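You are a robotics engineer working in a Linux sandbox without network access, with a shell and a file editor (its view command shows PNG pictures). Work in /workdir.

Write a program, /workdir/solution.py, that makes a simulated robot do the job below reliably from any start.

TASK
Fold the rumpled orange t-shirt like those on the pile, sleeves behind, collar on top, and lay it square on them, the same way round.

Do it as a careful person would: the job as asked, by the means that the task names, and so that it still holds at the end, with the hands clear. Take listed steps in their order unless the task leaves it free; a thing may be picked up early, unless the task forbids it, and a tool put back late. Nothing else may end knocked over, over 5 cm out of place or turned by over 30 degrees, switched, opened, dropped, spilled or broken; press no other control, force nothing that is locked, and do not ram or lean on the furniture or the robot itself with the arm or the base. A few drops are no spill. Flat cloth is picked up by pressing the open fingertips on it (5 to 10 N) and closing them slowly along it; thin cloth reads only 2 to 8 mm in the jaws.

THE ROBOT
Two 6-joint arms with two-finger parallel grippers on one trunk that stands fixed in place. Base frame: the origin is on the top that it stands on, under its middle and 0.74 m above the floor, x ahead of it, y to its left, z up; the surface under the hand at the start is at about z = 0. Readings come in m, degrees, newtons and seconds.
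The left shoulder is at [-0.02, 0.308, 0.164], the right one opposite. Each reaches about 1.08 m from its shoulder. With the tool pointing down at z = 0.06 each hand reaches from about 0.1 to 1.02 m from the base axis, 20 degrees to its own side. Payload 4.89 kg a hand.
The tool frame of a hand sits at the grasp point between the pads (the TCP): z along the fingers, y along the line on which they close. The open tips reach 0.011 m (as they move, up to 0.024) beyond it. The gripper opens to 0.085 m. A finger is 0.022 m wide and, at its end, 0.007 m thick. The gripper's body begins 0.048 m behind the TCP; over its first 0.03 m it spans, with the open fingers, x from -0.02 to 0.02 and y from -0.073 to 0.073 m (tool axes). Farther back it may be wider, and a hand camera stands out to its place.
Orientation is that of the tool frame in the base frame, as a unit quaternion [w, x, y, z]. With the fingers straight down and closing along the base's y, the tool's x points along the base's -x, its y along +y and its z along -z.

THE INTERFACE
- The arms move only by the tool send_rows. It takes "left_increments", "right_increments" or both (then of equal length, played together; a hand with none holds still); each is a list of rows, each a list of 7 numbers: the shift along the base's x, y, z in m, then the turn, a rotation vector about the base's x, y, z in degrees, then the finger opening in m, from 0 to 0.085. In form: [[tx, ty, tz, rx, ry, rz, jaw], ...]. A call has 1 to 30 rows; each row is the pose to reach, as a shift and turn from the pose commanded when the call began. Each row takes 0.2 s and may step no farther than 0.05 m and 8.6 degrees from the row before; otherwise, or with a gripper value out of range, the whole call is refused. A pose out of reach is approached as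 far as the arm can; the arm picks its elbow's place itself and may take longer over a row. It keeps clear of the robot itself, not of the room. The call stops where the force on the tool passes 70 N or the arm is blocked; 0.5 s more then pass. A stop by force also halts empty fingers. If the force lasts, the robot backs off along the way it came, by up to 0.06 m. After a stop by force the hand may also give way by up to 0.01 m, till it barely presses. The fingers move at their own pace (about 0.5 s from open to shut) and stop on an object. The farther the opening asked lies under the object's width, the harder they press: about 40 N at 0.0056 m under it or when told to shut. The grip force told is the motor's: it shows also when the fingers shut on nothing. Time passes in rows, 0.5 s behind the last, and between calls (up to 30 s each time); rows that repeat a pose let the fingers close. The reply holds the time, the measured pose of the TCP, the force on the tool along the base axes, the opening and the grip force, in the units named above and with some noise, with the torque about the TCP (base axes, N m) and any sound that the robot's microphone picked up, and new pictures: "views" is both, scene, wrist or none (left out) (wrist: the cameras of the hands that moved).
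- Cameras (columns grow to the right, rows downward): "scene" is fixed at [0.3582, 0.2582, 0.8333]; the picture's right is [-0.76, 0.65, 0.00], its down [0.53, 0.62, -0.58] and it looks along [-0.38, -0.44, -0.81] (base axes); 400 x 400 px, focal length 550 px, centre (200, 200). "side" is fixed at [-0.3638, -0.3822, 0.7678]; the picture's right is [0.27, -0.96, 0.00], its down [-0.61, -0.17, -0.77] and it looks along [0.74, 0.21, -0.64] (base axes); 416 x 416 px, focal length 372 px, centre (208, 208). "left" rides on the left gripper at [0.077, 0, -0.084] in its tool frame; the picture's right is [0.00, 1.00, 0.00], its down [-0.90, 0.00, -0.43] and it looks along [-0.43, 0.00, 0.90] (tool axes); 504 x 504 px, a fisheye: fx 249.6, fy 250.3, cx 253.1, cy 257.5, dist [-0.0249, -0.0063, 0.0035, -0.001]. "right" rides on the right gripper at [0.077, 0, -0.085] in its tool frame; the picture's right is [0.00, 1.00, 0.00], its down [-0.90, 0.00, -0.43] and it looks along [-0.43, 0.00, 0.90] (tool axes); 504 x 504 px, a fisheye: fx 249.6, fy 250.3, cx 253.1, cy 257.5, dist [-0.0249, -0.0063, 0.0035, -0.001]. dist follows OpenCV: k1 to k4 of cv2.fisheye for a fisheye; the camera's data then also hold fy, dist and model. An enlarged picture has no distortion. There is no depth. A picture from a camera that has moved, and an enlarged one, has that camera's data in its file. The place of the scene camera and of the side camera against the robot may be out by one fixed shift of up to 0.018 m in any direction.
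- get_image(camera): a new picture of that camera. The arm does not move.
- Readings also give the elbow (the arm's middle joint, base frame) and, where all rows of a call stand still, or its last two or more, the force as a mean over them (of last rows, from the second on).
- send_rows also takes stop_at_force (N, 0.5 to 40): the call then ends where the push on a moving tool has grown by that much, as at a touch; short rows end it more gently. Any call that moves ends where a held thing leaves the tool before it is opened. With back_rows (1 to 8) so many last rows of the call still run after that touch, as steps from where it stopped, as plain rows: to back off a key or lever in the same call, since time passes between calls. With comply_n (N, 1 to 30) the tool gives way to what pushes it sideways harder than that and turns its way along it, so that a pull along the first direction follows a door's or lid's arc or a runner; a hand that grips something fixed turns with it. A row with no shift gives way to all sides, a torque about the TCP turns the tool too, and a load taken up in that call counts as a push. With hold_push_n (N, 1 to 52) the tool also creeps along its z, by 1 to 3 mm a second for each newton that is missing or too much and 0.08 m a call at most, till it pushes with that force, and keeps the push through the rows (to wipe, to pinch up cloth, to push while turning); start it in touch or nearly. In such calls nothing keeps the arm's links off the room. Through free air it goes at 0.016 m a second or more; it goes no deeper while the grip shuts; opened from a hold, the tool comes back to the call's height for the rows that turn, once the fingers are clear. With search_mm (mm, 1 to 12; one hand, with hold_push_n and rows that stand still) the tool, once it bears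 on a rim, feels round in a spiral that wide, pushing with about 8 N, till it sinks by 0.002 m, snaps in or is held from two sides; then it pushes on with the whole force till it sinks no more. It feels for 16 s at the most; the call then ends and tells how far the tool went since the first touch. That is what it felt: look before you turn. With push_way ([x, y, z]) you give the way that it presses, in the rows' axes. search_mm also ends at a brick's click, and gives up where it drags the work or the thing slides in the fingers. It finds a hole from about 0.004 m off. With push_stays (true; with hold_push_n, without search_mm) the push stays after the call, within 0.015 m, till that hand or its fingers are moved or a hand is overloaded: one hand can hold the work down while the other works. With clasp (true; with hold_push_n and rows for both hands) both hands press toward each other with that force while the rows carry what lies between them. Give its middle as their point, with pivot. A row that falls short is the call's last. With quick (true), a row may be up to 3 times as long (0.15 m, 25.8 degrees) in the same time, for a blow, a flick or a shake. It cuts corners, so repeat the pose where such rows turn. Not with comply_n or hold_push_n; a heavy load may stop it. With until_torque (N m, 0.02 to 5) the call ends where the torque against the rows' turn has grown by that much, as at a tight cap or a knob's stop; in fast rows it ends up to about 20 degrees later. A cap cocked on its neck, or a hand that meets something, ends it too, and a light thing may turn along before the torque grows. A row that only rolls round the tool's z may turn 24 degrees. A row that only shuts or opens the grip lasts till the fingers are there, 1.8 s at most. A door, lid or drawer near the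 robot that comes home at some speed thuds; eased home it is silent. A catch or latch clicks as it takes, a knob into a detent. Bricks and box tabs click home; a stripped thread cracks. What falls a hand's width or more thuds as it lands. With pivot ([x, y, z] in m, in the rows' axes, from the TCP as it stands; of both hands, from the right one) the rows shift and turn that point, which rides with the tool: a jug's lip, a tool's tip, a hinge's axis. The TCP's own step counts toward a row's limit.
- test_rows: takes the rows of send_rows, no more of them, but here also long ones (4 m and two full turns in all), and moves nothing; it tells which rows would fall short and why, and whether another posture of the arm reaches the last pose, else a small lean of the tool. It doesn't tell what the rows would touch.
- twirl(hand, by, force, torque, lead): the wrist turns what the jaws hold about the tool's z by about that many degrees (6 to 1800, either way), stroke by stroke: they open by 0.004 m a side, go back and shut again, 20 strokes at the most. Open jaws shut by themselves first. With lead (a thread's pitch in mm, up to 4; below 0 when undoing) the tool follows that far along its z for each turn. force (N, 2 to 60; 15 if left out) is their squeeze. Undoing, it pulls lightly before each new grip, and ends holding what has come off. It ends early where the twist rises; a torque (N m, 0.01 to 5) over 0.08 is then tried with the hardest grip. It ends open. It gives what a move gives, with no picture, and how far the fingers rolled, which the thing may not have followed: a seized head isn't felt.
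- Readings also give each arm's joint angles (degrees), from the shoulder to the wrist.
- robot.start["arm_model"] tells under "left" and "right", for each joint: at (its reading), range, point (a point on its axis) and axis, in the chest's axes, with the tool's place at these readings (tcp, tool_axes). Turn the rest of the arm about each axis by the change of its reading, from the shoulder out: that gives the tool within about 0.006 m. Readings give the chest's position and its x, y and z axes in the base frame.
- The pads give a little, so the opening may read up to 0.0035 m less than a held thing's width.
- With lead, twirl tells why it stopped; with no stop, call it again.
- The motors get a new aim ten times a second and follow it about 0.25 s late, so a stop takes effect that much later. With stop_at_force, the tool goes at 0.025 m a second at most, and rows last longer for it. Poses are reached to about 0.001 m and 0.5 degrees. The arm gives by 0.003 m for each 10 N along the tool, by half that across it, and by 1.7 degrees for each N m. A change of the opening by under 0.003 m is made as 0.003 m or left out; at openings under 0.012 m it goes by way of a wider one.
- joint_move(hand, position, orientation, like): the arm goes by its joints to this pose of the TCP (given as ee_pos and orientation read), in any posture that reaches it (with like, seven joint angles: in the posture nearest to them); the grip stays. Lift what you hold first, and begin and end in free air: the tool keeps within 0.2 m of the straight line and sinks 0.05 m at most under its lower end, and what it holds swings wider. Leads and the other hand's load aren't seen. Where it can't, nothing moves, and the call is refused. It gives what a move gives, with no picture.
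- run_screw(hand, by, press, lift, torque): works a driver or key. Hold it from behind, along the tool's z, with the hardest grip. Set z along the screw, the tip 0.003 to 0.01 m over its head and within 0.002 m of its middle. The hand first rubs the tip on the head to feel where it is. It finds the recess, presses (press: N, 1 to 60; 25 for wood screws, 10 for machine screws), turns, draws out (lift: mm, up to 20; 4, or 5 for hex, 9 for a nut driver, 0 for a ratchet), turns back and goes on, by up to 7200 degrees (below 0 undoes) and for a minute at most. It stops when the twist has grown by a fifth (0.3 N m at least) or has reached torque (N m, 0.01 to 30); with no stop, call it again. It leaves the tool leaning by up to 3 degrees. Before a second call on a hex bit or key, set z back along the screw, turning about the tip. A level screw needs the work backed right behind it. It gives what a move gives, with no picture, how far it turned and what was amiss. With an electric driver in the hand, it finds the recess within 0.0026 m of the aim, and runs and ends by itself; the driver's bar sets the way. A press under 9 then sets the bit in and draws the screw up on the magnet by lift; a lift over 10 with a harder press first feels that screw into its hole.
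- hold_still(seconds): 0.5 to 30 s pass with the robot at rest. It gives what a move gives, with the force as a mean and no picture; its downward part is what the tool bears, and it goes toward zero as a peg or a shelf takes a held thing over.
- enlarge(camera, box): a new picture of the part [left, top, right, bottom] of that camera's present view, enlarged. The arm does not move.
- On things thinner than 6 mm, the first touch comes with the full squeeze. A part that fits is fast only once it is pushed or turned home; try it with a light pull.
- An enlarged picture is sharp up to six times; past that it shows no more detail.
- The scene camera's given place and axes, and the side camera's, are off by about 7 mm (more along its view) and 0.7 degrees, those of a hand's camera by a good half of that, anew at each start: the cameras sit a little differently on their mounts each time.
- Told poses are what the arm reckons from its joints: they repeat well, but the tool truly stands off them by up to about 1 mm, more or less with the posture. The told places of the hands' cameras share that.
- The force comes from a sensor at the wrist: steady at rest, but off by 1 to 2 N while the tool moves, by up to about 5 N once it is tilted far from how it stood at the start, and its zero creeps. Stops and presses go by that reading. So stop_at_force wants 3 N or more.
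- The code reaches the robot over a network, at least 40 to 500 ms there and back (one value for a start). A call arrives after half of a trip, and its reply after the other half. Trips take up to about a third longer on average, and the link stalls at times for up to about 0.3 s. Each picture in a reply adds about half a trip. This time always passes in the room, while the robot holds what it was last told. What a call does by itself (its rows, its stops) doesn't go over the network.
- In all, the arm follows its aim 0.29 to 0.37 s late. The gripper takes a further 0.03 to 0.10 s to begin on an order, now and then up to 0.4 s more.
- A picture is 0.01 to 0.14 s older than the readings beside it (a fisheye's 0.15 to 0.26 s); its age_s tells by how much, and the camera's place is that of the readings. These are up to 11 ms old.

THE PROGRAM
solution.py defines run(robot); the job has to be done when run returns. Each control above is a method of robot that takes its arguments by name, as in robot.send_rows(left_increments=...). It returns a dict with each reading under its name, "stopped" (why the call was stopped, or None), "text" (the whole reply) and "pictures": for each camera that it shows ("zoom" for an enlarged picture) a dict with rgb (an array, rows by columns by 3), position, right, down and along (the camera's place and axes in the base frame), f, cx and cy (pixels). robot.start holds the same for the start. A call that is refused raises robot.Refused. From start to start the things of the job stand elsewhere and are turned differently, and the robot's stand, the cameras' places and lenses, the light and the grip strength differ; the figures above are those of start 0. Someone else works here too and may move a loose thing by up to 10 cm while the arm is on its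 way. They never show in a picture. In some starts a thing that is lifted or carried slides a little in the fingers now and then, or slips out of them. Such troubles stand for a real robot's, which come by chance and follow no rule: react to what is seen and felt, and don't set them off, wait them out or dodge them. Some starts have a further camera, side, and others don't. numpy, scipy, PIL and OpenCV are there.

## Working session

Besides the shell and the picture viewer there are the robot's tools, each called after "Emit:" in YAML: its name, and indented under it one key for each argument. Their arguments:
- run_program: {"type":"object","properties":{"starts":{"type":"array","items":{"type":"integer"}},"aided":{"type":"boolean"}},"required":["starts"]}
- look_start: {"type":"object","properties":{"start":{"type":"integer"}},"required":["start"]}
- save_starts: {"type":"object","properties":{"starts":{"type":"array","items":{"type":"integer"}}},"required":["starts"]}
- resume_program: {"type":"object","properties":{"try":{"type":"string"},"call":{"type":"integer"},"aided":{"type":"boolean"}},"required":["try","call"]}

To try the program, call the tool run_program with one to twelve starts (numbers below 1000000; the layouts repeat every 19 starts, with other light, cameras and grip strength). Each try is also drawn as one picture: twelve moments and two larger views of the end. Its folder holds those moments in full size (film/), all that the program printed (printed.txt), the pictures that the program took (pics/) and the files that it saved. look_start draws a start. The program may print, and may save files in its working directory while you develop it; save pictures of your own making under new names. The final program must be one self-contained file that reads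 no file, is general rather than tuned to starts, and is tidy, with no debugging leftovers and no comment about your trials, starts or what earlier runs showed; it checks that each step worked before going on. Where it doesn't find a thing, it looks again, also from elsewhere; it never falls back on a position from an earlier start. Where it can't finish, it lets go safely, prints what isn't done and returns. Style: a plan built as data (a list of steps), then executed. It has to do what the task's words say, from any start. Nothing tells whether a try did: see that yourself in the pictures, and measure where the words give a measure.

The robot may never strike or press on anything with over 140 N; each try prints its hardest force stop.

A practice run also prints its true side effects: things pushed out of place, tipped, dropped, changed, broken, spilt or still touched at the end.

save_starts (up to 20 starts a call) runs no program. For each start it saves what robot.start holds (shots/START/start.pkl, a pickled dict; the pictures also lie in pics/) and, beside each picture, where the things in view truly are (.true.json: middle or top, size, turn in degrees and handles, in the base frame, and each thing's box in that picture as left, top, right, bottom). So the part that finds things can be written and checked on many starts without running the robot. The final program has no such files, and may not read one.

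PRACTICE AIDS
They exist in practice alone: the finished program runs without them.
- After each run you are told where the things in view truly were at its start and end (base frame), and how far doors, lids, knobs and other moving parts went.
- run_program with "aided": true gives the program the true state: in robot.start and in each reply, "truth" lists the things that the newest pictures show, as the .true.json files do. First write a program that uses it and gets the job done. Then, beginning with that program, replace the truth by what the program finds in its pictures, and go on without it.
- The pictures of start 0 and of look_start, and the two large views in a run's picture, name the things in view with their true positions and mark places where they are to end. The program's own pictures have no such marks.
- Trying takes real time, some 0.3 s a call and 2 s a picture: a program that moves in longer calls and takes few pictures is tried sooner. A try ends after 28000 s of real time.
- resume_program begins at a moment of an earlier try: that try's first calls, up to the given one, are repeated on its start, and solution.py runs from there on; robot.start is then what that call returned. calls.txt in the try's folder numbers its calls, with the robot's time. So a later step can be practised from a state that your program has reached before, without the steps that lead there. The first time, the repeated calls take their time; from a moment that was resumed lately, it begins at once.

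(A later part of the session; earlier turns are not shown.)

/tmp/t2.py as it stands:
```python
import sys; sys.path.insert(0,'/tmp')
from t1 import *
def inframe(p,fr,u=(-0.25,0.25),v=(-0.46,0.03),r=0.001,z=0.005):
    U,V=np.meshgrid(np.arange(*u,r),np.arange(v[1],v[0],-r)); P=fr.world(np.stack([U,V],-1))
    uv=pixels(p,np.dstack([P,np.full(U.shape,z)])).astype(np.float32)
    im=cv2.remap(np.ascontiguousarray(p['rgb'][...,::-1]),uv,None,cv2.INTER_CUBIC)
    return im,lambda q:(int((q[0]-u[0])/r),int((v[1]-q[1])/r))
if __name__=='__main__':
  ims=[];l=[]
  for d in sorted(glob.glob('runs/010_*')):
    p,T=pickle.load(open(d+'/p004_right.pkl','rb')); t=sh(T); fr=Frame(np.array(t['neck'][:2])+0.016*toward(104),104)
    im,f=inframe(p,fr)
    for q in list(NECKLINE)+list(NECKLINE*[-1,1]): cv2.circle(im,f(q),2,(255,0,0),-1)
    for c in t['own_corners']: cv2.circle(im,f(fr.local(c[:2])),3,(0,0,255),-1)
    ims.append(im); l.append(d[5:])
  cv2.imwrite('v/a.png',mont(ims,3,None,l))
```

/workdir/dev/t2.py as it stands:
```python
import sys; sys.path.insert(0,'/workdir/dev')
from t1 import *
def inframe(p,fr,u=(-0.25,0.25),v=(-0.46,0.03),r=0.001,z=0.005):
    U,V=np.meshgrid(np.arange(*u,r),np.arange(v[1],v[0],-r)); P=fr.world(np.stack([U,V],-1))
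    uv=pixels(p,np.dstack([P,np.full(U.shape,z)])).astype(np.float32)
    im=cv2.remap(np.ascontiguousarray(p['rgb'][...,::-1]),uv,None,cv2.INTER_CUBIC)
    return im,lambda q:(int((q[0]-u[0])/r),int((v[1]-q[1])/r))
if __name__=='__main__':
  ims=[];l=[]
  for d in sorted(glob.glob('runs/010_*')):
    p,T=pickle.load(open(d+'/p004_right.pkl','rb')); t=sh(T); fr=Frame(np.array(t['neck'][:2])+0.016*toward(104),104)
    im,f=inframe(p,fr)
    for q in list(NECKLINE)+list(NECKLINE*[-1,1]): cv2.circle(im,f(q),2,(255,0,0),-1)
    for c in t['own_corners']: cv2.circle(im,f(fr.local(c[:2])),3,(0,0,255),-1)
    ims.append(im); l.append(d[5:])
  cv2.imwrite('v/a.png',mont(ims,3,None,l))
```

```bash
cd /workdir; cat src/f_plan.py; cat mk.sh; cat dev/tail.py; cat dev/e19.py; cat dev/e20.py
```

```text
# ---------------------------------------------------------------- the plan

@dataclass
class Step:
    """Something to do, the test of its result, and the test of whether it can be tried again after a setback."""
    name: str
    act: callable
    done: callable = lambda job: True
    repeatable: callable = None


PLAN = [
    Step("survey the table and the pile", Job.survey),
    Step("make room on the table", Job.make_room),
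    Step("shake the shirt out", Job.shake_out, Job.hem_shows),
    Step("spread it face down", Job.spread, Job.lies_flat, lambda job: job.hem_shows() and not job.cloth.face_up),
    Step("fold the far side in", lambda job: job.fold_side(1), lambda job: job.sides_folded(1), Job.lies_long),
    Step("fold the near side in", lambda job: job.fold_side(-1), lambda job: job.sides_folded(-1, 1), lambda job: job.sides_folded(1)),
    Step("fold the hem up", Job.fold_up, Job.is_packet, lambda job: job.sides_folded(-1, 1)),
    Step("slide the pile out to both hands", Job.fetch_pile, Job.pile_at_hand, Job.is_packet),
    Step("lay the shirt on the pile", Job.stack, Job.lies_square, Job.pile_at_hand),
    Step("slide the pile back", Job.return_pile, Job.pile_is_home),
    Step("take the hands clear", Job.withdraw),
]
GIVING_UP = [Job.make_room, Job.withdraw]
AFRESH, TRIES_A_STEP, SETBACKS = 1, 3, 12


def attempt(job, action, *tests):
    """Runs an action and its tests, and tells whether all went well."""
    try:
        action(job)
        return all(test(job) for test in tests)
    except (Setback, ValueError, job.robot.Refused) as trouble:
        print("Setback:", trouble)
        return False


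def execute(job):
    index = tries = setbacks = 0
    while index < len(PLAN) and setbacks < SETBACKS:
        step = PLAN[index]
        ok = attempt(job, step.act, step.done)
        print("STEP", step.name, ok)  # DEV
        if ok:
            job.robot.mark(job, index)  # DEV
            index, tries, job.arms.room.caution = index + 1, 0, 0.0
            continue
        tries, setbacks = tries + 1, setbacks + 1
        attempt(job, Job.recover)
        if step.repeatable and (tries == TRIES_A_STEP or not attempt(job, Job.look, step.repeatable)):
            index, tries = AFRESH, 0
    if index < len(PLAN):
        for action in GIVING_UP:
            attempt(job, action)
        print("Not done:", "; ".join(step.name for step in PLAN[index:]))


def run(robot):
    execute(Job(robot))
#!/bin/bash
# usage: mk.sh exp [state pickles]  -> solution.py from src + dev/exp.py + dev/tail.py
cd /workdir; e=$1; shift; cat src/[a-y]_*.py dev/$e.py dev/tail.py > solution.py
[ $# -gt 0 ] && python3 -c "
import sys,pickle,base64
print('STATES=%r'%base64.b64encode(pickle.dumps([pickle.load(open(f,'rb')) for f in sys.argv[1:]])))" "$@" >> solution.py
exit 0

# ================= development only
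import base64, sys, builtins, pickle, re, time, traceback
def print(*a):
    with open("log.txt","a") as f: builtins.print(*a,file=f)
class Spy:
    def __init__(s,r): s.r=r; s.start=r.start; s.Refused=r.Refused; s.n=0; s.k=0; s.k0=0; s.t=0; s.side=True; s.truth=r.start.get('truth'); s.cpu=time.process_time()
    def __getattr__(s,name):
        f=getattr(s.r,name)
        def call(**kw):
            t0=time.time(); cpu=time.process_time()-s.cpu; rep=f(**kw); s.k+=1; s.t=rep.get('t',s.t)
            if rep.get('truth'): s.truth=rep['truth']
            if 'left_ee_pos' in rep and name!='get_image':
                n=max([len(v) for k,v in kw.items() if 'incr' in k] or [0])
                print(f"#{s.k} t={rep['t']:.1f} real={time.time()-t0:.0f} cpu={cpu:.1f} n={n}",*[f"{h[0].upper()} {np.round(rep[h+'_ee_pos'],3).tolist()} F{rep[h+'_ft_force']} w{rep[h+'_width']} g{rep[h+'_finger_force']}" for h in HANDS if h+'_increments' in kw or n==0],(rep['stopped'] or '')[:70])
                for l in rep['text'].split('\n'):
                    if not re.match(r't:|(left|right)_|chest|(left |right )?joints allow|stopped in row . .(left|right) hand.: the force on the tool ch',l): print('   !',l[:200])
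            for c,p in (rep.get('pictures') or {}).items():
                s.n+=1; pickle.dump((p,rep.get('truth')),open(f'p{s.n:03d}_{c}.pkl','wb')); print(f'#{s.k} pic',s.n,c,*[(t['centre'],t.get('yaw')) for t in rep.get('truth') or [] if 'folded' in t['name'] and abs(p['position'][2]-0.387)<0.02])
            s.cpu=time.process_time()
            return rep
        return call
    def mark(s,j,name):
        print('MARK',name,'call',s.k+getattr(s,'k0',0))
        st={k:((type(v).__name__,vars(v)) if isinstance(v,(Frame,Room)) else v) for k,v in vars(j).items() if k not in ('robot','arms','cloth','top')}
        st['room']=('Room',{k:v for k,v in vars(j.arms.room).items() if k!='margins'}); st['call']=s.k+getattr(s,'k0',0)
        pickle.dump((s.t,st),open(f'state_{name}.pkl','wb'))
    def restore(s):
        j=Job(s); t,st=min(pickle.loads(base64.b64decode(STATES)),key=lambda a:abs(a[0]-s.start['t'])); print('restored',t,s.start['t'])
        for k,v in st.items():
            if isinstance(v,tuple) and isinstance(v[0],str): v=globals()[v[0]](**v[1])
            if k=='room': j.arms.room=v
            elif k=='call': s.k0=v
            else: setattr(j,k,v)
        if j.pile: j.note_pile(j.pile)
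        return j
    def snap(s,*cams):
        for c in cams:
            try: s.r.get_image(camera=c); s.k+=1
            except Exception as e: print('snap',c,e)
    def shirt(s):
        return {k:np.array(v) for t in s.truth if t['name']=='orange t-shirt' for k,v in t.items()}
_plan=Arms.plan
def _spyplan(s,*a,**k):
    r=_plan(s,*a,**k)
    if r[1]<-0.002 and sys._getframe(1).f_code.co_name=='move':
        for h,ns in r[0].items():
            o=HANDS[h=='left']; on=r[0].get(o) or [s.pose(o)]*len(ns); f=lambda n:(np.array([q.tip for q in n]),np.array([q.yaw for q in n]),np.array([q.lean for q in n]))
            m=s.room.clearance(h,*f(ns),arm_shape(o,*f(on))[0]); k=m.argmin(); M=np.array(s.room.margins)[:,k]
            if m[k]<-0.002: print('   clearance %.3f'%m[k],[f.name for f in traceback.extract_stack()[-6:-2] if f.name not in ('trial','fold','run','<module>')],h,f'node {k}/{len(ns)-1}',(['joint','own','mast','other','wall','table']+list(s.room.boxes))[M.argmin()],ns[k].tip.round(2),int(ns[k].yaw),ns[k].lean.round())
    return r
Arms.plan=_spyplan
def run(robot):
    try: trial(Spy(robot))
    except Exception: print(traceback.format_exc())

def trial(robot,fake=False):
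    globals()['SETBACKS']=6
    execute(Job(robot))

KEYS={}
def trial(robot,fake=False):
    globals()['SETBACKS']=3
    j=Job(robot); h=int(1e4*sum(np.abs(robot.start['left_ee_pos']+robot.start['right_ee_pos'])))
    VAR.update([dict(rise=0.15,power=1),dict(rise=0.14,power=2)][h%2]); VAR.update([dict(low=-0.2,dv=-0.012),dict(low=-0.105,dv=0)][h//2%2])
    off=h//4%2; print('VARIANT',{**VAR,'off':off})
    if off and not fake:
        PLAN[9:]=[Step('take off',Job.make_room),Step('shake again',Job.shake_out,Job.hem_shows)]
    execute(j)
```

```bash
cd /workdir; cat src/b_arm.py src/c_move.py
```

```text
# ---------------------------------------------------------------- the arms' shape

SHOULDER = np.array([0.06, -0.42, 0.164])    # of the right arm; the left one is its mirror image
UPPER_ARM, FOREARM = 0.425, 0.392
TIP = 0.0225                                 # from the TCP to the fingertips
UP = np.array([0.0, 0.0, 1.0])
LINKS = ("base", "shoulder", "upper", "elbow", "fore", "wrist1", "wrist2",
         "hand", "knuckles", "camera", "box", "fingers")
RADII = np.array([0.072, 0.062, 0.055, 0.062, 0.048, 0.052, 0.048, 0.042, 0.022, 0.03, 0.025, 0.012])
GUARD_RADII = np.array([0.076, 0.07, 0.081, 0.094, 0.052, 0.057, 0.047, 0.046, 0.025, 0.025, 0.026, 0.033])
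OWN_GAPS = np.array([[0.145, 0.145, 0.14, 0.14, 0.106, 0.105, 0.125, 0.128],      # from the base, shoulder and upper arm
                     [0.14, 0.14, 0.13, 0.129, 0.088, 0.083, 0.1, 0.108],         # to the forearm and all after it
                     [0.0, 0.142, 0.121, 0.132, 0.111, 0.102, 0.111, 0.118]])
MAST = np.array([[[0, 0, 0], [0, 0, 0.07]], [[-0.08, 0, 0.1], [0.045, 0, 0.1]], [[0, 0, 0.1], [-0.12, 0, 0.9]]])
MAST_RADII = np.array([0.045, 0.032, 0.025])


def base_of(hand):
    return SHOULDER[:2] * [1, -1 if hand == "left" else 1]


def attitude(yaw, lean):
    """Tool orientations: fingers down, turned by yaw, then leant toward the level vector lean (its length the angle)."""
    yaw, lean = np.atleast_1d(yaw), np.atleast_2d(lean)
    tilt = Rotation.from_rotvec(np.c_[lean[:, 1], -lean[:, 0], np.zeros(len(lean))], degrees=True)
    return tilt * Rotation.from_rotvec(np.outer(yaw, UP), degrees=True) * Rotation.from_quat([0, 1, 0, 0])


def arm_shape(hand, tips, yaws, leans):
    """The links' centre lines (poses, links, 2, 3), the room left to the joints' limits and the arm's heading."""
    mirror = np.array([1, -1 if hand == "left" else 1, 1])
    axes = attitude(yaws, leans).as_matrix()
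    x, y, z = (axes[:, :, k] * mirror for k in range(3))
    tcp = tips * mirror - TIP * z
    wrist = tcp - 0.242 * z
    radius = np.linalg.norm((wrist - SHOULDER)[:, :2], axis=1)
    swing = np.arctan2(*(wrist - SHOULDER)[:, 1::-1].T) - np.arcsin(np.minimum(0.134 / radius, 1))
    ahead = np.c_[np.cos(swing), np.sin(swing), 0 * swing]
    aside = np.cross(UP, ahead)
    bend = np.cross(z, aside)
    bend /= np.linalg.norm(bend, axis=1, keepdims=True)
    fifth = wrist - 0.1 * bend
    fourth = fifth - 0.127 * aside
    out, rise = ((fourth - SHOULDER) * ahead).sum(1), fourth[:, 2] - SHOULDER[2]
    reach = np.hypot(out, rise)
    knee = np.arccos(np.clip((reach ** 2 - UPPER_ARM ** 2 - FOREARM ** 2) / (2 * UPPER_ARM * FOREARM), -1, 1))
    lift = np.arctan2(out, rise) - np.arctan2(FOREARM * np.sin(knee), UPPER_ARM + FOREARM * np.cos(knee))
    root = SHOULDER + 0 * ahead
    elbow = root + UPPER_ARM * (np.sin(lift)[:, None] * ahead + np.cos(lift)[:, None] * UP)
    box = tcp - 0.1 * z - 0.045 * x
    lines = np.array([(root * [1, 1, 0], root), (root, root + 0.16 * aside),
                      (root + 0.138 * aside, elbow + 0.138 * aside), (elbow + 0.16 * aside, elbow - 0.01 * aside),
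                      (elbow + 0.007 * aside, fourth), (fourth - 0.02 * aside, fifth), (fifth - 0.02 * bend, wrist),
                      (wrist - 0.02 * z, tcp - 0.075 * z), (tcp - 0.06 * z + 0.05 * y, tcp - 0.06 * z - 0.05 * y),
                      (tcp - 0.11 * z + 0.03 * x, tcp - 0.09 * z + 0.085 * x), (box, box),
                      (tcp - 0.075 * z, tcp + 0.012 * z)]).transpose(2, 0, 1, 3)
    swing = np.degrees(swing) * mirror[1]
    roll = np.degrees(np.arctan2(-(x * np.cross(z, bend)).sum(1), -(x * bend).sum(1))) * mirror[1]
    roll = np.abs(nearest_turn(roll, swing - yaws))
    room = np.min([radius - 0.15, UPPER_ARM + FOREARM - 0.004 - reach, reach - 0.12, (172 - roll) / 400], axis=0)
    return lines * mirror, room, swing


def gap(one, other):
    """The distance between line segments (..., 2, 3)."""
    u, v = one[..., 1, :] - one[..., 0, :], other[..., 1, :] - other[..., 0, :]
    w = one[..., 0, :] - other[..., 0, :]
    uu, uv, vv, uw, vw = (np.einsum("...k,...k", a, b) for a, b in ((u, u), (u, v), (v, v), (u, w), (v, w)))
    s = np.clip((uv * vw - vv * uw) / (uu * vv - uv * uv + 1e-12), 0, 1)
    t = np.clip((uv * s + vw) / (vv + 1e-12), 0, 1)
    s = np.clip((uv * t - uw) / (uu + 1e-12), 0, 1)
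    apart = w + s[..., None] * u - t[..., None] * v
    return np.sqrt(np.einsum("...k,...k", apart, apart))


@dataclass
class Room:
    """What the arms must keep off: the wall ahead, and boxes (middle, heading, half sizes) on the table."""
    wall: float = np.inf
    boxes: dict = field(default_factory=dict)
    caution: float = 0.0

    def height_at(self, spot):
        return max([0.0] + [half[2] for middle, turn, half in self.boxes.values()
                            if (np.abs(np.array([toward(turn), toward(turn + 90)]) @ (spot - middle)) < half[:2] + 0.04).all()])

    def clearance(self, hand, tips, yaws, leans, other):
        """How much room each pose leaves; other holds the other arm's lines at each pose."""
        lines, room, _ = arm_shape(hand, tips, yaws, leans)
        outer = LINKS.index("fore")
        margins = [room, (gap(lines[:, :3, None], lines[:, None, outer:]) - OWN_GAPS).min((1, 2)) - self.caution]
        margins.append((gap(lines[:, outer:, None], MAST) - RADII[outer:, None] - MAST_RADII).min((1, 2)) - 0.015 - self.caution)
        few = slice(None, None, 1 + len(lines) // 120)
        spare = gap(lines[few, :, None], other[few, None]).min(0) - GUARD_RADII[:, None] - GUARD_RADII
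        mine, theirs = np.nonzero(spare < max(0.2, spare.min() + 0.01))
        margins.append((gap(lines[:, mine], other[:, theirs]) - GUARD_RADII[mine] - GUARD_RADII[theirs]).min(1) - self.caution)
        margins.append((self.wall - lines[..., 0].max(2) - RADII).min(1) - 0.012)
        margins.append((lines[:, outer:-1, :, 2].min(2) - RADII[outer:-1]).min(1) - 0.005)
        ends = np.concatenate([lines[:, outer:-1], lines[:, outer:-1].mean(2, keepdims=True)], 2)
        for middle, turn, half in self.boxes.values():
            shift = ends[..., :2] - middle
            beyond = np.stack([np.abs(shift @ toward(turn)), np.abs(shift @ toward(turn + 90)), ends[..., 2]], -1) - half
            distance = np.linalg.norm(np.maximum(beyond, 0), axis=-1) + np.minimum(beyond.max(-1), 0)
            margins.append((distance.min(2) - RADII[outer:-1]).min(1) - 0.005 - self.caution)
        self.margins = margins  # DEV
        return np.min(margins, axis=0)


# ---------------------------------------------------------------- moving

ROW_TIME, ROW_TURN, ROWS_A_CALL = 0.2, 8.0, 30
SPEED = 0.22
NODE_SPACING = 0.08
LEANS = np.array([(a, b) for a in range(-48, 49, 8) for b in range(-48, 49, 8) if np.hypot(a, b) <= 51], float)
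PINCH_OPENING, PINCH_FORCE, HOVER = 0.04, 6.0, 0.07
PUSH_OPENING, PUSH_LEVEL = 0.068, -0.0045      # jaws this wide are shorter: the level puts their tips just over the table
FINGER_HALF, RUN_UP, OVER_PILE = 0.011, 0.025, 0.11
WIDE_OPEN, THINNEST_CLOTH = 0.085, 0.001


@dataclass
class Way:
    """A pose on a hand's way. Where yaw or jaw is None it stays as it is; where lean is None it is planned."""
    tip: np.ndarray
    yaw: float = None
    lean: np.ndarray = None
    jaw: float = None
    liked: tuple = (0.0, 0.0)
    speed: float = SPEED


@dataclass
class Pinch:
    """Where to take the cloth: the jaws close along the heading across, give or take slack.

    later holds the ways that the hand will go with the cloth, their yaw counted from that of the pinch.
    """
    spot: np.ndarray
    across: float
    slack: float = 20
    height: float = 0.004
    later: list = ()
    liked: tuple = (0.0, 0.0)
    opening: float = PINCH_OPENING
    force: float = PINCH_FORCE
    thinnest: float = 0.0015


class Arms:
    """Moves both arms, leaning the tools so that the links keep clear of each other and of the room."""

    def __init__(self, robot):
        self.robot = robot
        self.reading = robot.start
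        self.room = Room()
        self.jaw = {hand: min(WIDE_OPEN, robot.start[hand + "_width"]) for hand in HANDS}
        self.holding = {}

    def rotation(self, hand):
        w, x, y, z = self.reading[hand + "_orientation"]
        return Rotation.from_quat([x, y, z, w])

    def pose(self, hand):
        rotation = self.rotation(hand)
        fingers = rotation.apply(UP)
        lean = fingers[:2] / max(np.hypot(*fingers[:2]), 1e-9) * np.degrees(np.arccos(min(1.0, -fingers[2])))
        yaw = heading((attitude(0, lean)[0] * attitude(0, [0, 0])[0].inv()).inv().apply(rotation.apply([-1, 0, 0])))
        tip = np.array(self.reading[hand + "_ee_pos"]) + TIP * fingers
        swing = arm_shape(hand, tip[None], [yaw], [lean])[2][0]
        return Way(tip, nearest_turn(yaw, swing), lean, self.jaw[hand])

    def tip(self, hand):
        return self.pose(hand).tip

    def nodes(self, ways, starts):
        """Cuts the hands' ways into equally many short legs."""
        nodes = {hand: [starts[hand]] for hand in HANDS}
        for k in range(max(len(way) for way in ways.values())):
            goals = {}
            for hand in HANDS:
                last = nodes[hand][-1]
                goal = ways[hand][k] if k < len(ways.get(hand, ())) else last
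                goals[hand] = replace(goal, yaw=last.yaw if goal.yaw is None else goal.yaw,
                                      jaw=last.jaw if goal.jaw is None else goal.jaw)
            lasts = {hand: nodes[hand][-1] for hand in HANDS}
            legs = max(1, *(int(np.ceil(max(np.linalg.norm(goals[h].tip - lasts[h].tip) / NODE_SPACING,
                                            abs(goals[h].yaw - lasts[h].yaw) / 35))) for h in HANDS))
            for hand in HANDS:
                last, goal = lasts[hand], goals[hand]
                for share in np.arange(1, legs + 1) / legs:
                    nodes[hand].append(replace(goal, tip=last.tip + share * (goal.tip - last.tip),
                                               yaw=last.yaw + share * (goal.yaw - last.yaw),
                                               jaw=last.jaw + share * (goal.jaw - last.jaw),
                                               lean=goal.lean if share == 1 or goal.lean is last.lean else None))
        return nodes

    def best_leans(self, hand, nodes, others):
        """The smoothest leans that keep the hand's nodes clear, with their cost and their clearances."""
        choices = [LEANS if node.lean is None else np.atleast_2d(node.lean) for node in nodes]
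        which = np.repeat(np.arange(len(nodes)), [len(choice) for choice in choices])
        leans = np.vstack(choices)
        other = arm_shape(HANDS[hand == "left"], np.array([n.tip for n in others]), np.array([n.yaw for n in others]),
                          np.array([n.liked if n.lean is None else np.atleast_2d(n.lean)[0] for n in others]))[0]
        margin = self.room.clearance(hand, np.array([n.tip for n in nodes])[which],
                                     np.array([n.yaw for n in nodes])[which], leans, other[which])
        cost = (((leans - np.array([n.liked for n in nodes])[which]) / 20) ** 2).sum(1) \
            + (np.maximum(0.02 - margin, 0) / 0.008) ** 2 + (np.maximum(-margin, 0) / 0.002) ** 2
        total, back = cost[which == 0], []
        for k in range(1, len(nodes)):
            step = total[:, None] + (((choices[k - 1][:, None] - choices[k]) / 12) ** 2).sum(2)
            back.append(step.argmin(0))
            total = step.min(0) + cost[which == k]
        picks = [total.argmin()]
        for pointers in reversed(back):
            picks.insert(0, pointers[picks[0]])
        planned = [replace(node, lean=choice[pick]) for node, choice, pick in zip(nodes, choices, picks)]
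        return planned, total.min(), np.array([margin[which == k][pick] for k, pick in enumerate(picks)])

    def plan(self, ways, starts=None):
        """The hands' ways as nodes with leans, and the least clearance, not counting what is lacking at the start."""
        nodes = self.nodes(ways, starts or {hand: self.pose(hand) for hand in HANDS})
        planned, least = dict(nodes), {}
        for hand in list(ways) * len(ways):
            if least.get(hand, -1) < 0.005:
                planned[hand], _, margins = self.best_leans(hand, nodes[hand], planned[HANDS[hand == "left"]])
                least[hand] = margins[1:].min() - min(0, margins[0])
        return {hand: planned[hand] for hand in ways}, min(least.values())

    def move(self, ways, **options):
        """Takes the hands along their ways together."""
        planned, least = self.plan(ways)
        if least < -0.02 - self.room.caution:
            raise Setback("there is no clear way for the arms")
        times = [0.0]
        for k in range(1, len(next(iter(planned.values())))):
            legs = [(nodes[k - 1], nodes[k]) for nodes in planned.values()]
            turns = [np.hypot(b.yaw - a.yaw, np.linalg.norm(b.lean - a.lean)) * 1.05 for a, b in legs]
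            lengths = [(np.linalg.norm(b.tip - a.tip) + TIP * np.radians(np.linalg.norm(b.lean - a.lean))) / b.speed
                       for a, b in legs]
            times.append(times[-1] + max(0.1, *lengths, max(turns) / ROW_TURN * ROW_TIME))
        moments = np.linspace(0, times[-1], int(np.ceil(times[-1] / ROW_TIME - 1e-6)) + 1)[1:]
        rows = {}
        for hand, nodes in planned.items():
            table = np.array([[*n.tip, n.yaw, *n.lean, n.jaw] for n in nodes])
            rows[hand] = np.stack([np.interp(moments, times, column) for column in table.T], 1)
        return self.play(rows, **options)

    def play(self, rows, **options):
        """Sends rows of tip, yaw, lean and jaw, and checks that the hands got there and still hold their cloth."""
        origin = {hand: (np.array(self.reading[hand + "_ee_pos"]), self.rotation(hand)) for hand in rows}
        for first in range(0, len(next(iter(rows.values()))), ROWS_A_CALL):
            increments = {}
            for hand, table in rows.items():
                part = table[first:first + ROWS_A_CALL]
                turns = attitude(part[:, 3], part[:, 4:6])
                places = part[:, :3] - TIP * turns.apply(UP)
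                increments[hand + "_increments"] = np.c_[places - origin[hand][0],
                                                         (turns * origin[hand][1].inv()).as_rotvec(degrees=True),
                                                         np.clip(part[:, 6], 0, WIDE_OPEN)].tolist()
                origin[hand], self.jaw[hand] = (places[-1], turns[-1]), part[-1, 6]
            self.reading = self.robot.send_rows(views="none", **increments, **options)
            short = max(np.linalg.norm(origin[hand][0] - self.reading[hand + "_ee_pos"]) for hand in rows)
            if "leant on" in self.reading["text"] or short > 0.012 and not options:
                self.check_grips()
                self.room.caution += 0.008
                raise Setback("an arm did not get through: " + str(self.reading["stopped"] or "too little room"))
        return self.reading

    def on_the_spot(self, hands, lifts, jaw=None):
        """Rows that only lift the hands from where they are."""
        poses = {hand: self.pose(hand) for hand in hands}
        return {hand: np.array([[*pose.tip + lift * UP, pose.yaw, *pose.lean, pose.jaw if jaw is None else jaw]
                                for lift in lifts]) for hand, pose in poses.items()}

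    def free_way(self, hand, goal):
        """A way through the air to the goal: up, round the arm's own base, and down."""
        start = self.pose(hand)
        base = base_of(hand)
        a, b = start.tip[:2] - base, goal.tip[:2] - base
        if np.linalg.norm(a - b) < 0.02:
            return [goal]
        floor = 0.14 if np.linalg.norm(a - b) > 0.1 else min(start.tip[2], goal.tip[2]) + 0.04
        ways = []
        for share in (0.1, 0.5, 0.9):
            spot = a + share * (b - a)
            spot *= max(1, min(0.27, max(np.linalg.norm(a), np.linalg.norm(b)) + 0.05 * (share == 0.5)) / np.linalg.norm(spot)) \
                if share == 0.5 else 1
            ways.append(Way(at(base + spot, max(floor, start.tip[2] + share * (goal.tip[2] - start.tip[2]))),
                            start.yaw + share * (goal.yaw - start.yaw), jaw=goal.jaw, liked=goal.liked, speed=0.24))
        return ways + [goal]

    def move_in_turn(self, ways):
        """Moves the hands together where that is safe, else one after the other."""
        if len(ways) == 1 or self.plan(ways)[1] > -0.003:
            self.move(ways)
        else:
            for hand in sorted(ways, key=lambda h: -self.plan({h: ways[h]})[1]):
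                self.move({hand: ways[hand]})

    def travel(self, goals):
        """Brings empty hands to their goals."""
        self.move_in_turn({hand: self.free_way(hand, goal) for hand, goal in goals.items()})

    def choose_pinches(self, pinches):
        """For each pinch the pose that suits it and the ways after it best."""
        starts = {hand: self.pose(hand) for hand in HANDS}
        for hand, pinch in pinches.items():
            starts[hand] = Way(at(pinch.spot, pinch.height), pinch.across - 90, np.array(pinch.liked), 0.0)
        chosen = {}
        for hand, pinch in pinches.items():
            swing = arm_shape(hand, starts[hand].tip[None], [0.0], [[0, 0]])[2][0]
            options = []
            for off in np.linspace(-pinch.slack, pinch.slack, 2 * int(pinch.slack // 25) + 3):
                for flip in (-90, 90):
                    yaw = nearest_turn(pinch.across + flip + off, swing)
                    first = replace(starts[hand], yaw=yaw, liked=pinch.liked,
                                    lean=np.outer(np.arange(-32, 33, 8), toward(yaw)))
                    ways = {h: [replace(way, yaw=(yaw if h == hand else starts[h].yaw) + (way.yaw or 0))
                                for way in p.later] or [first if h == hand else starts[h]] for h, p in pinches.items()}
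                    nodes = self.nodes(ways, {**starts, hand: first})
                    keep = np.unique(np.linspace(0, len(nodes[hand]) - 1, 6).round().astype(int))
                    planned, cost, _ = self.best_leans(hand, *([nodes[h][k] for k in keep]
                                                               for h in (hand, HANDS[hand == "left"])))
                    effort = abs(yaw - self.pose(hand).yaw) / 120 + 2 * (off / max(pinch.slack, 1)) ** 2
                    options.append((cost + effort, planned[0]))
            starts[hand] = chosen[hand] = min(options, key=lambda option: option[0])[1]
        return chosen

    def can_pinch(self, hand, pinch):
        pose = self.choose_pinches({hand: pinch})[hand]
        return self.best_leans(hand, [pose], [self.pose(HANDS[hand == "left"])])[2][0] > 0

    def press(self, hands, force):
        """Lets the fingertips sink until they bear on the cloth."""
        for _ in range(3):
            self.play(self.on_the_spot(hands, [0] * 4), hold_push_n=force, push_way=[0, 0, -1])
            hands = [hand for hand in hands if self.reading[hand + "_ft_force"][2] < 0.4 * force]
            if not hands:
                break

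    def pinch(self, pinches, inward):
        """Presses the open fingertips on the cloth and closes them; a hand that gets too little tries farther inward."""
        poses = self.choose_pinches(pinches)
        ways = {}
        for hand, pose in poses.items():
            low = replace(pose, tip=pose.tip + 0.004 * UP, jaw=pinches[hand].opening, speed=0.15)
            hover = replace(low, tip=pose.tip + HOVER * UP, lean=None, liked=tuple(pose.lean), speed=SPEED)
            ways[hand] = self.free_way(hand, hover) + [low]
        self.move_in_turn(ways)
        self.holding.update({hand: pose.yaw for hand, pose in poses.items()})
        hands = list(pinches)
        for attempt in range(1, 4):
            self.press(hands, max(pinches[hand].force for hand in hands) + 2 * (attempt > 1))
            self.play(self.on_the_spot(hands, [0.0005], jaw=0.0))
            hands = [hand for hand in hands if self.reading[hand + "_width"] < pinches[hand].thinnest]
            if not hands or attempt == 3:
                break
            for hand in hands:
                low = ways[hand][-1]
                self.play(self.on_the_spot([hand], [0.002], jaw=low.jaw))
                tip = low.tip + at(0.006 * attempt * unit(inward - low.tip[:2]), 0)
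                self.move({hand: [replace(low, tip=self.tip(hand) + 0.02 * UP), replace(low, tip=tip + 0.015 * UP), replace(low, tip=tip)]})
        self.check_grips()

    def check_grips(self):
        for hand in self.holding:
            if self.reading[hand + "_width"] < THINNEST_CLOTH:
                raise Setback(f"the {hand} hand holds no cloth")

    def carry(self, ways):
        """Moves hands that hold cloth; the ways' yaws count from those of the pinches."""
        self.move({hand: [replace(w, yaw=None if w.yaw is None else self.holding[hand] + w.yaw) for w in way]
                   for hand, way in ways.items()})
        self.check_grips()

    def let_go(self, opening=PINCH_OPENING, sweep=(0.0, 0.0), hands=None):
        """Opens the jaws and draws them off the cloth, first along the level sweep and then up."""
        hands = hands or list(self.holding)
        for hand in hands:
            del self.holding[hand]
        self.play(self.on_the_spot(hands, [0.0005], jaw=opening))
        poses = {hand: self.pose(hand) for hand in hands}
        self.move({hand: [Way(pose.tip + at(0.7 * np.array(sweep), 0.012), liked=tuple(pose.lean), speed=0.12),
                          Way(pose.tip + at(sweep, 0.07), liked=tuple(pose.lean / 2))] for hand, pose in poses.items()})

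    def margins(self, hand, tips, yaws, leans):
        """How much room poses of one hand leave while the other stands still."""
        other = self.pose(HANDS[hand == "left"])
        lines = arm_shape(HANDS[hand == "left"], other.tip[None], [other.yaw], [other.lean])[0]
        return self.room.clearance(hand, tips, yaws, leans, np.repeat(lines, len(tips), 0))

    def ease(self, hand):
        """Where an arm has too little room, lifts its hand a little, unturned, toward where it has most."""
        pose = self.pose(hand)
        tips = pose.tip + 0.04 * np.array([(0, 0, 0), *product((0, -1, 1), (0, -1, 1), (0.7,))])
        margins = self.margins(hand, tips, np.full(len(tips), pose.yaw), np.tile(pose.lean, (len(tips), 1)))
        if margins[0] < 0.005 and margins.argmax():
            self.move({hand: [replace(pose, tip=tips[margins.argmax()], speed=0.1)]})

    def break_off(self):
        """Lowers what is held to where it cannot fall, lets it go, and takes the hands out of tight spots and up."""
        tips = {hand: self.tip(hand) for hand in self.holding}
        if tips:
            with suppress(Setback):
                self.move({hand: [Way(at(tip, min(tip[2], 0.03 + self.room.height_at(tip[:2]))))] for hand, tip in tips.items()})
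            with suppress(Setback):
                self.let_go()
        for hand in HANDS:
            with suppress(Setback):
                self.ease(hand)
        for hand in HANDS:
            tip = self.tip(hand)
            if tip[2] < OVER_PILE - 0.02:
                self.move({hand: [Way(at(tip, OVER_PILE), liked=tuple(self.pose(hand).lean), speed=0.1)]})

    def pushing_pose(self, hand, touch, facing, shift):
        """The best pose for both open fingertips to push low on a side, leaning so that they go first, and its cost.

        Close to its own base the arm gains room by touching off the middle and by leaning a little sideways.
        """
        ahead, left = toward(facing), toward(facing + 90)
        outward = left * np.sign(left @ (touch - base_of(hand)))
        swing = arm_shape(hand, at(touch + shift / 2, 0)[None], [0.0], [[0, 0]])[2][0]
        flip, forward, aside, off = np.array(list(product((0, 180), (8, 11, 14, 18), (0, 3), (0, 0.012, 0.022, 0.03)))).T
        yaws, leans = nearest_turn(facing + flip, swing), np.outer(forward, ahead) - np.outer(aside, outward)
        rise = np.radians(FINGER_HALF * forward + (PUSH_OPENING / 2 + 0.007) * aside)
        tips = np.c_[touch - FINGER_HALF * ahead + np.outer(off, outward), rise + PUSH_LEVEL]
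        track = np.linspace(at(-RUN_UP * ahead, 0), at(shift, 0), 10)
        track = np.vstack([track, track[[0, -1]] + OVER_PILE * UP])
        margins = self.margins(hand, (tips[:, None] + track).reshape(-1, 3), np.repeat(yaws, len(track)),
                               np.repeat(leans, len(track), 0)).reshape(len(tips), -1).min(1)
        costs = (np.maximum(0.006 - margins, 0) / 0.003) ** 2 + (np.maximum(2 * rise - 0.006, 0) / 0.001) ** 2 \
            + (off / 0.015) ** 2 + ((forward - 20) / 8) ** 2 + np.abs(yaws - self.pose(hand).yaw) / 360
        best = costs.argmin()
        self.push_note = (forward[best], aside[best], off[best], flip[best], margins[best].round(3))  # DEV
        return Way(tips[best], yaws[best], leans[best], PUSH_OPENING), costs[best]

    def slide(self, hand, touch, facing, shift):
        """Pushes a thing by the shift, touching its side at touch."""
        pose, _ = self.pushing_pose(hand, touch, facing, shift)
        print("   push", round(facing), "off", round(nearest_turn(heading(shift) - facing, 0)), np.linalg.norm(shift).round(3), *self.push_note)  # DEV
        back, forth = at(-RUN_UP * toward(facing), 0), at(shift, 0)
        ways = [replace(pose, tip=pose.tip + offset, speed=speed) for offset, speed in (
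            (back + OVER_PILE * UP, SPEED), (back + 0.02 * UP, 0.18), (back, 0.08), (0, 0.06), (forth, 0.1),
            (forth + back + 0.005 * UP, 0.06), (forth + back + OVER_PILE * UP, SPEED))]
        self.move({hand: self.free_way(hand, ways[0]) + ways[1:]})
```

```bash
cd /workdir; cat src/d_see.py; cat dev/e18.py; cat fin.py ba.py
```

```text
# ---------------------------------------------------------------- seeing

CELL = 0.002
GRID = np.stack(np.meshgrid(np.arange(-0.14, 0.8, CELL), np.arange(-1.05, 0.3, CELL), indexing="ij"), -1)
CLOTH_HEIGHT, PILE_HEIGHT = 0.005, 0.062
HALF_BODY, SHIRT_LENGTH = 0.161, 0.42
NECKLINE = np.array([(0.0, -0.016), (0.025, -0.013), (0.043, -0.006), (0.054, -0.001), (0.064, -0.011), (0.085, -0.022)])


def pixels(picture, points):
    """Where points of the room lie in a picture."""
    x, y, z = ((points - np.asarray(picture["position"])) @ np.asarray(picture[axis]) for axis in ("right", "down", "along"))
    angle = np.arctan2(np.hypot(x, y), z)
    if picture.get("model") == "fisheye":
        radius = angle * np.polyval([*picture["dist"][::-1], 1], angle ** 2)
    else:
        radius = np.tan(np.minimum(angle, 1.2))
    scale = np.where(angle < 1.2, radius, 100) / np.maximum(np.hypot(x, y), 1e-9)
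    return np.stack([picture["cx"] + picture["f"] * scale * x, picture["cy"] + picture.get("fy", picture["f"]) * scale * y], -1)


def disc(radius):
    cells = int(round(radius / CELL))
    return cv2.getStructuringElement(cv2.MORPH_ELLIPSE, (2 * cells + 1, 2 * cells + 1))


def grown(mask, radius):
    """The mask widened by the radius, or narrowed where that is negative."""
    return (cv2.dilate if radius > 0 else cv2.erode)(mask.astype(np.uint8), disc(abs(radius))) > 0


def sample(image, points):
    cells = (np.asarray(points) - GRID[0, 0]) / CELL
    return ndimage.map_coordinates(image, np.moveaxis(np.atleast_2d(cells), -1, 0), order=1, mode="nearest")


@dataclass
class Frame:
    """A place and a direction on the table: v runs along the direction, u to its right."""
    origin: np.ndarray
    turn: float

    @property
    def axes(self):
        return np.array([toward(self.turn - 90), toward(self.turn)])

    def world(self, uv):
        return self.origin + np.asarray(uv, float) @ self.axes

    def local(self, xy):
        return (np.asarray(xy) - self.origin) @ self.axes.T


@dataclass
class Slab(Frame):
    """A rectangle about its middle, with its width and length."""
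    size: np.ndarray = None


class TopView:
    """A picture laid flat on a level at the given height."""

    def __init__(self, picture, height):
        self.camera, self.height = np.asarray(picture["position"]), height
        places = pixels(picture, np.dstack([GRID, np.full(GRID.shape[:2], height)])).astype(np.float32)
        self.rgb = cv2.remap(picture["rgb"].astype(np.float32), places, None, cv2.INTER_LINEAR)
        smooth = cv2.GaussianBlur(self.rgb, (0, 0), 0.7)
        self.light = smooth.sum(2) + 1
        red, green, blue = np.moveaxis(smooth, 2, 0) / self.light
        self.redness = red - green
        self.purple = (blue - green > 0.04) & (self.redness > 0.04) & (self.light > 90)
        hue = np.degrees(np.arctan2(np.sqrt(3) * (green - blue), 2 * red - green - blue))
        vivid = (red - blue > 0.27) & (hue > 10) & (hue < 45) & (self.light > 70)
        self.orange = np.zeros_like(vivid)
        if vivid.any():
            core = grown(grown(vivid & (hue < np.median(hue[vivid]) + 7), -0.004), 0.01)
            self.orange = core & (self.redness > 0.42 * np.median(self.redness[vivid])) & (self.light > 30)

    def shade(self, slab, top):
        """The cells that a block on the table hides from the camera."""
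        corners = slab.world(np.array([(-1, -1), (-1, 1), (1, 1), (1, -1)]) * (slab.size / 2 + 0.02))
        cast = [self.camera[:2] + (corners - self.camera[:2]) * (self.camera[2] - self.height) / (self.camera[2] - z)
                for z in (0, top)]
        hull = cv2.convexHull(((np.vstack(cast) - GRID[0, 0]) / CELL)[:, ::-1].round().astype(np.int32))
        return cv2.fillConvexPoly(np.zeros(GRID.shape[:2], np.uint8), hull, 1) > 0

    def patches(self, pile=None):
        """The orange things in view, the largest first, leaving out the pile."""
        mask = self.orange if pile is None else self.orange & ~self.shade(pile, PILE_HEIGHT)
        labels, count = ndimage.label(ndimage.binary_fill_holes(mask | self.purple & grown(mask, 0.008)))
        areas = np.bincount(labels.ravel())[1:] * CELL ** 2
        return [Patch(self, labels == k + 1) for k in np.argsort(-areas) if areas[k] > 0.008]

    def wall(self):
        """How far ahead the table ends at the wall, or None."""
        rows = GRID[:, 0, 0] > 0.4
        lit = np.where(self.light > 90, self.redness, np.nan)[rows][:, (GRID[0, :, 1] > -0.85) & (GRID[0, :, 1] < -0.1)]
        profile = np.ma.median(np.ma.masked_invalid(lit), axis=1).filled(0)
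        rise = ndimage.gaussian_filter1d(profile, 1.5, order=1) / CELL
        return GRID[rows, 0, 0][rise.argmax()] if rise.max() > 1 else None

    def clear_until(self, near, far):
        """How far to the left the table is bare, or bears only the shirt, in a band of distances ahead."""
        band = (GRID[..., 0] > near) & (GRID[..., 0] < far)
        table = band & (np.abs(GRID[..., 1] + 0.15) < 0.15) & ~self.orange
        light, greyish = self.light / np.median(self.light[table]), self.redness > np.median(self.redness[table]) + 0.02
        thing = ((light < 0.53) | greyish & (light > 0.75)) & ~grown(ndimage.binary_fill_holes(self.orange), 0.025)
        taken = grown(band & thing & (GRID[..., 1] > -0.15), -0.006)
        return GRID[taken, 1].min() - 0.006 if taken.any() else GRID[0, -1, 1]


class Patch:
    """One orange thing in a top view."""

    def __init__(self, view, mask):
        self.view, self.mask = view, mask
        self.points = GRID[mask]
        self.area, self.middle = len(self.points) * CELL ** 2, self.points.mean(0)
        inside, outside = ndimage.distance_transform_edt(mask), ndimage.distance_transform_edt(~mask)
        self.depth = ndimage.gaussian_filter((inside - outside + 0.5 - mask) * CELL, 0.8)
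        contour = max(cv2.findContours(mask.astype(np.uint8), cv2.RETR_EXTERNAL, cv2.CHAIN_APPROX_NONE)[0], key=len)
        self.outline = GRID[contour[:, 0, 1], contour[:, 0, 0]]
        self.whole = (sample(ndimage.minimum_filter(view.light, 7), self.outline) < 20).mean() < 0.03
        self.printed = GRID[view.purple & mask]
        self.face_up = len(self.printed) * CELL ** 2 > 5e-5

    def corners(self, reach=0.04):
        """The outline's corners as (place, angle, outward heading), the sharpest first."""
        kernel = disc(reach) / disc(reach).sum()
        angles = 360 * sample(cv2.filter2D(self.mask.astype(np.float32), -1, kernel), self.outline)
        found = []
        for k in np.argsort(angles):
            place = self.outline[k]
            if angles[k] < 150 and all(np.linalg.norm(place - other[0]) > reach for other in found):
                near = self.points[np.linalg.norm(self.points - place, axis=1) < reach]
                found.append((place, angles[k], heading(place - near.mean(0))))
        return found

    def slab(self, turn=None):
        """The rectangle that the patch fills, turned its long way or about as given, and how well it fills it."""
        def bounds(angle):
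            return np.percentile(Frame(self.middle, angle).local(self.points[::3]), [0.7, 99.3], axis=0)
        angles = np.arange(0, 90.0) if turn is None else turn + np.arange(-25, 25, 0.5)
        areas = ndimage.gaussian_filter1d([np.ptp(bounds(angle), axis=0).prod() for angle in angles], 2, mode="nearest")
        best = angles[areas.argmin()]
        if turn is None and np.diff(np.ptp(bounds(best), axis=0))[0] < 0:
            best += 90
        frame, ends = Frame(self.middle, best), bounds(best)
        size = np.ptp(ends, axis=0) + 0.005
        return Slab(frame.world(ends.mean(0)), best, size), self.area / size.prod()

    def folded(self):
        """As a folded shirt, turned toward its collar: the print lies nearer the fold. None if it is no such thing."""
        slab, fill = self.slab()
        if fill < 0.87 or not self.face_up or not 1.1 < slab.size[1] / slab.size[0] < 1.45:
            return None
        return replace(slab, turn=nearest_turn(slab.turn + 180 * (slab.local(self.printed.mean(0))[1] > 0), 0))

    def outermost(self, frame, side, low, high):
        """The outermost point on one side of the frame's axis between two lengths along it."""
        uv = frame.local(self.outline)
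        uv = uv[(uv[:, 1] >= low) & (uv[:, 1] <= high)]
        if not len(uv):
            raise Setback("the shirt is not where it should be")
        return uv[side * uv[:, 0] > (side * uv[:, 0]).max() - 0.004].mean(0) + [side * 0.002, 0]

    def hem(self, guess=None):
        """Two neighbouring corners with a straight edge of a hem's length between them, as a Slab pointing up the shirt."""
        options = []
        for (a, angle_a, _), (b, angle_b, _) in combinations(self.corners(0.03), 2):
            width = np.linalg.norm(a - b)
            frame = Slab((a + b) / 2, heading(b - a) + 90, np.array([width, 0]))
            if frame.local(self.middle)[1] < 0:
                frame.turn += 180
            crooked = np.abs(sample(self.depth, np.linspace(a, b, 20))).mean()
            body = sample(self.depth, frame.world([(u * width, v) for u in (-0.4, 0, 0.4) for v in (0.03, 0.07)])).min()
            if 0.24 < width < 0.35 and crooked < 0.012 and body > 0:
                doubt = crooked / 0.004 + abs(width - 0.31) / 0.03 + (abs(angle_a - 95) + abs(angle_b - 95)) / 30
                options.append((doubt + (0 if guess is None else abs(nearest_turn(frame.turn, guess) - guess) / 20), frame))
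        return min(options, key=lambda option: option[0])[1] if options else None

    def neck(self, guess):
        """Fits the neckline to the outline near the guess: the place between its two points, and the misfit."""
        us = np.linspace(-0.075, 0.075, 51)
        line = np.c_[us, np.interp(np.abs(us), *NECKLINE.T)]
        top = guess.local(self.outline)[:, 1].max()

        def misses(x):
            return np.r_[sample(self.depth, Frame(x[:2], x[2]).world(line)), (x[2] - guess.turn) / 4000]

        fits = [least_squares(misses, [*guess.world([shift, top]), guess.turn], x_scale=[1, 1, 500], loss="soft_l1", f_scale=0.002)
                for shift in np.arange(-0.04, 0.05, 0.02)]
        best = min(fits, key=lambda fit: fit.cost)
        return best.x[:2], np.abs(best.fun).mean()

    def reach(self, frame, axis, sign, low, high):
        """How far the outline lies along one of the frame's axes, in the mean over a band of the other."""
        uv = frame.local(self.outline)
        band = uv[(uv[:, 1 - axis] >= low) & (uv[:, 1 - axis] <= high), axis]
        if not len(band):
            raise Setback("the shirt is not where it should be")
        return np.median(band[sign * band > sign * (band.max() + band.min()) / 2 - 1e-6]) + sign * CELL / 2

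def profile(j):
    a=j.pile.turn-90
    j.arms.travel({"right":Way(at(j.pile.origin+0.14*toward(a),0.15),a,-44*toward(a),WIDE_OPEN)}); j.robot.snap('right')

def stack_r(self,first=0.05,last=0.021,zend=0.02,lean=0,mode=0):
    arms, packet, pile = self.arms, self.packet, self.pile
    length, turn = packet.size[1], nearest_turn(pile.turn + 180 - packet.turn, 0)
    first, last = pile.size[1] / 2 + first, last - pile.size[1] / 2
    pinches = []
    for side in (-1, 1):
        u = self.cloth.reach(packet, 0, side, 0.015 - length / 2, 0.045 - length / 2) - side * 0.018
        v = self.cloth.reach(packet, 1, -1, u - side * 0.006 - 0.01, u - side * 0.006 + 0.01) + 0.012
        lift = [Way(at(packet.world((u, v + length * share)), z), 0)
                for share, z in ((0.12, 0.09), (0.5, 0.18), (0.9, length + 0.03), (0.9, length + PILE_HEIGHT + 0.035))]
        lay = [Way(at(pile.world((-u, first + (last - first) * share)), PILE_HEIGHT + z), turn, speed=speed,liked=tuple(lean*share*pile.axes[1]))
               for share, z, speed in ((0, length + 0.035, SPEED), (0.04, length - 0.01, 0.1), (0.5, 0.55 * length, 0.1),
                                       (0.9, 0.04, 0.1), (1, zend, 0.1))]
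        pinches.append(Pinch(packet.world((u, v)), packet.turn, slack=6, height=0.005, opening=0.05, force=10, thinnest=0.0045, later=lift + lay))
    p=by_hand(*pinches)
    arms.pinch(p,self.cloth.middle)
    arms.carry({h:q.later for h,q in p.items()}); 0
    P={h:arms.pose(h) for h in HANDS}; print(P)
    if mode==0: arms.let_go(0.03, -0.008 * pile.axes[1])
    else:
        arms.holding={}
        def rows(*R): return {h:np.array([[*q.tip+at(-d*pile.axes[1],z),q.yaw,*q.lean,w] for d,z,w in R]) for h,q in P.items()}
        arms.play(rows((0.004,0.001,0.018),(0.009,0.003,0.028),(0.016,0.005,0.028),(0.024,0.006,0.028),(0.032,0.007,0.028),(0.036,0.025,0.028),(0.036,0.06,0.028)))


def stroke(j,u,v0,v1,z,jaw=0.07):
    p=j.pile; A=j.arms; yaw=nearest_turn(p.turn,A.pose('right').yaw,180)
    W=lambda v,h,sp: Way(at(p.world((u,v)),PILE_HEIGHT+h-0.007),yaw,None,jaw,tuple(10*p.axes[1]),sp)
    ways=[W(v0,0.07,SPEED),W(v0,z+0.006,0.1),W((v0+v1)/2,z,0.06),W(v1,z,0.06),W(v1-0.005,0.08,0.15)]
    A.move({'right':A.free_way('right',ways[0])+ways[1:]})

def trial(robot,fake=False):
    j=robot.restore()
    j.look(spot=j.packet.origin); j.is_packet()
    try: stack_r(j,**ARGS)
    except Setback as e: print('SETBACK',e)
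    j.arms.travel({"left": j.parked("left")}); profile(j)
    j.look_at_stack(); j.lies_square()
    if STROKES:
        for a in STROKES: stroke(j,*a)
        profile(j); j.look_at_stack(); j.lies_square()
ARGS=dict(zend=0.028)
STROKES=[(0,-0.045,-0.125,0.02)]
"""fin.py RUN[,RUN] [picture index from end] [starts]: the stacked shirt in the true top shirt's frame, with that shirt's outline"""
import sys; sys.path.insert(0,'/workdir/dev')
from t2 import *
ims=[];l=[]; back=int(sys.argv[2]) if len(sys.argv)>2 else 1; only=sys.argv[3].split(',') if len(sys.argv)>3 else None
ds=[d for r in sys.argv[1].split(',') for d in sorted(glob.glob(f'runs/{r}_*')) if not only or d.split('start')[1] in only]
r=0.0006 if len(ds)<7 else 0.0008
for d in ds:
    p,T=pickle.load(open(sorted(glob.glob(d+'/p*right.pkl'))[-back],'rb')); P=[t for t in T or [] if 'folded' in t['name']]
    if P: t=max(P,key=lambda t:t['centre'][2]); fr=Frame(np.array(t['centre'][:2]),t['yaw']+90)
    else:
        q=min(TopView(p,0.082).patches(),key=lambda q:np.linalg.norm(q.middle-p['position'][:2])); fr=q.slab(0)[0]
    im,f=inframe(p,fr,(-0.14,0.14),(-0.15,0.15),r,0.082)
    if P:
        cv2.rectangle(im,f((-0.0945,0.1145)),f((0.0945,-0.1145)),(255,255,255),1); t=sh(T)
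        for c in t['own_corners']+[t['neck']]: cv2.circle(im,f(fr.local(c[:2])),3,(255,0,0),-1)
        print(d,len(P),'neck',fr.local(t['neck'][:2]),t['neck'][2],'corners',fr.local(np.array(t['own_corners'])[:,:2]).ravel(),{k:v for k,v in t.items() if k not in('own_corners','neck','name','box')})
    ims.append(im); l.append(d[5:])
cv2.imwrite('v/a.png',mont(ims,min(len(ims),3 if len(ds)<7 else 4),None,l))
"""ba.py RUN [starts]: the packet on the table and on the pile, at one scale"""
import sys,re; sys.path.insert(0,'/workdir/dev')
from t2 import *
only=sys.argv[2].split(',') if len(sys.argv)>2 else None
ds=[d for r in sys.argv[1].split(',') for d in sorted(glob.glob(f'runs/{r}_*')) if not only or d.split('start')[1] in only]
ims=[];l=[]
for d in ds:
    L=open(d+'/log.txt').read().split('\n'); pic=None; a=b=None
    for x in L:
        m=re.match(r'#\d+ pic (\d+)',x)
        if m: pic=int(m.group(1))
        if x.startswith('   packet'): a=pic
        if x.startswith('   top'): b=pic
    for k,z in ((a,0.012),(b,0.075)):
        if k is None: continue
        p,T=pickle.load(open(f'{d}/p{k:03d}_right.pkl','rb'))
        q=min(TopView(p,z).patches(),key=lambda q:np.linalg.norm(q.middle-p['position'][:2])); fr=q.slab(103 if z<0.05 else 0)[0]
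        im,f=inframe(p,fr,(-0.125,0.125),(-0.135,0.135),0.001,z)
        cv2.rectangle(im,f((-0.0945,0.1145)),f((0.0945,-0.1145)),(255,255,255),1)
        ims.append(im); l.append(d[14:])
cv2.imwrite('v/a.png',mont(ims,6,None,l))
```

```bash
cd /workdir; python3 ba.py 029 >/dev/null; cp v/a.png v/b.png; python3 ba.py 030 > /dev/null; ls runs/029_start114; cat runs/029_start114/printed.txt | head -30
```

```text
calls.txt
film
film.png
log.txt
p001_left.pkl
p002_right.pkl
p003_right.pkl
p004_right.pkl
p005_right.pkl
p006_right.pkl
p007_right.pkl
p008_right.pkl
p009_right.pkl
p010_right.pkl
p011_right.pkl
p012_right.pkl
p013_right.pkl
p014_right.pkl
p015_right.pkl
p016_right.pkl
p017_right.pkl
p018_right.pkl
p019_right.pkl
p020_right.pkl
pics
printed.txt
solution.py
state_0.pkl
state_1.pkl
state_10.pkl
state_2.pkl
state_3.pkl
state_4.pkl
state_5.pkl
state_6.pkl
state_7.pkl
state_8.pkl
state_9.pkl
```

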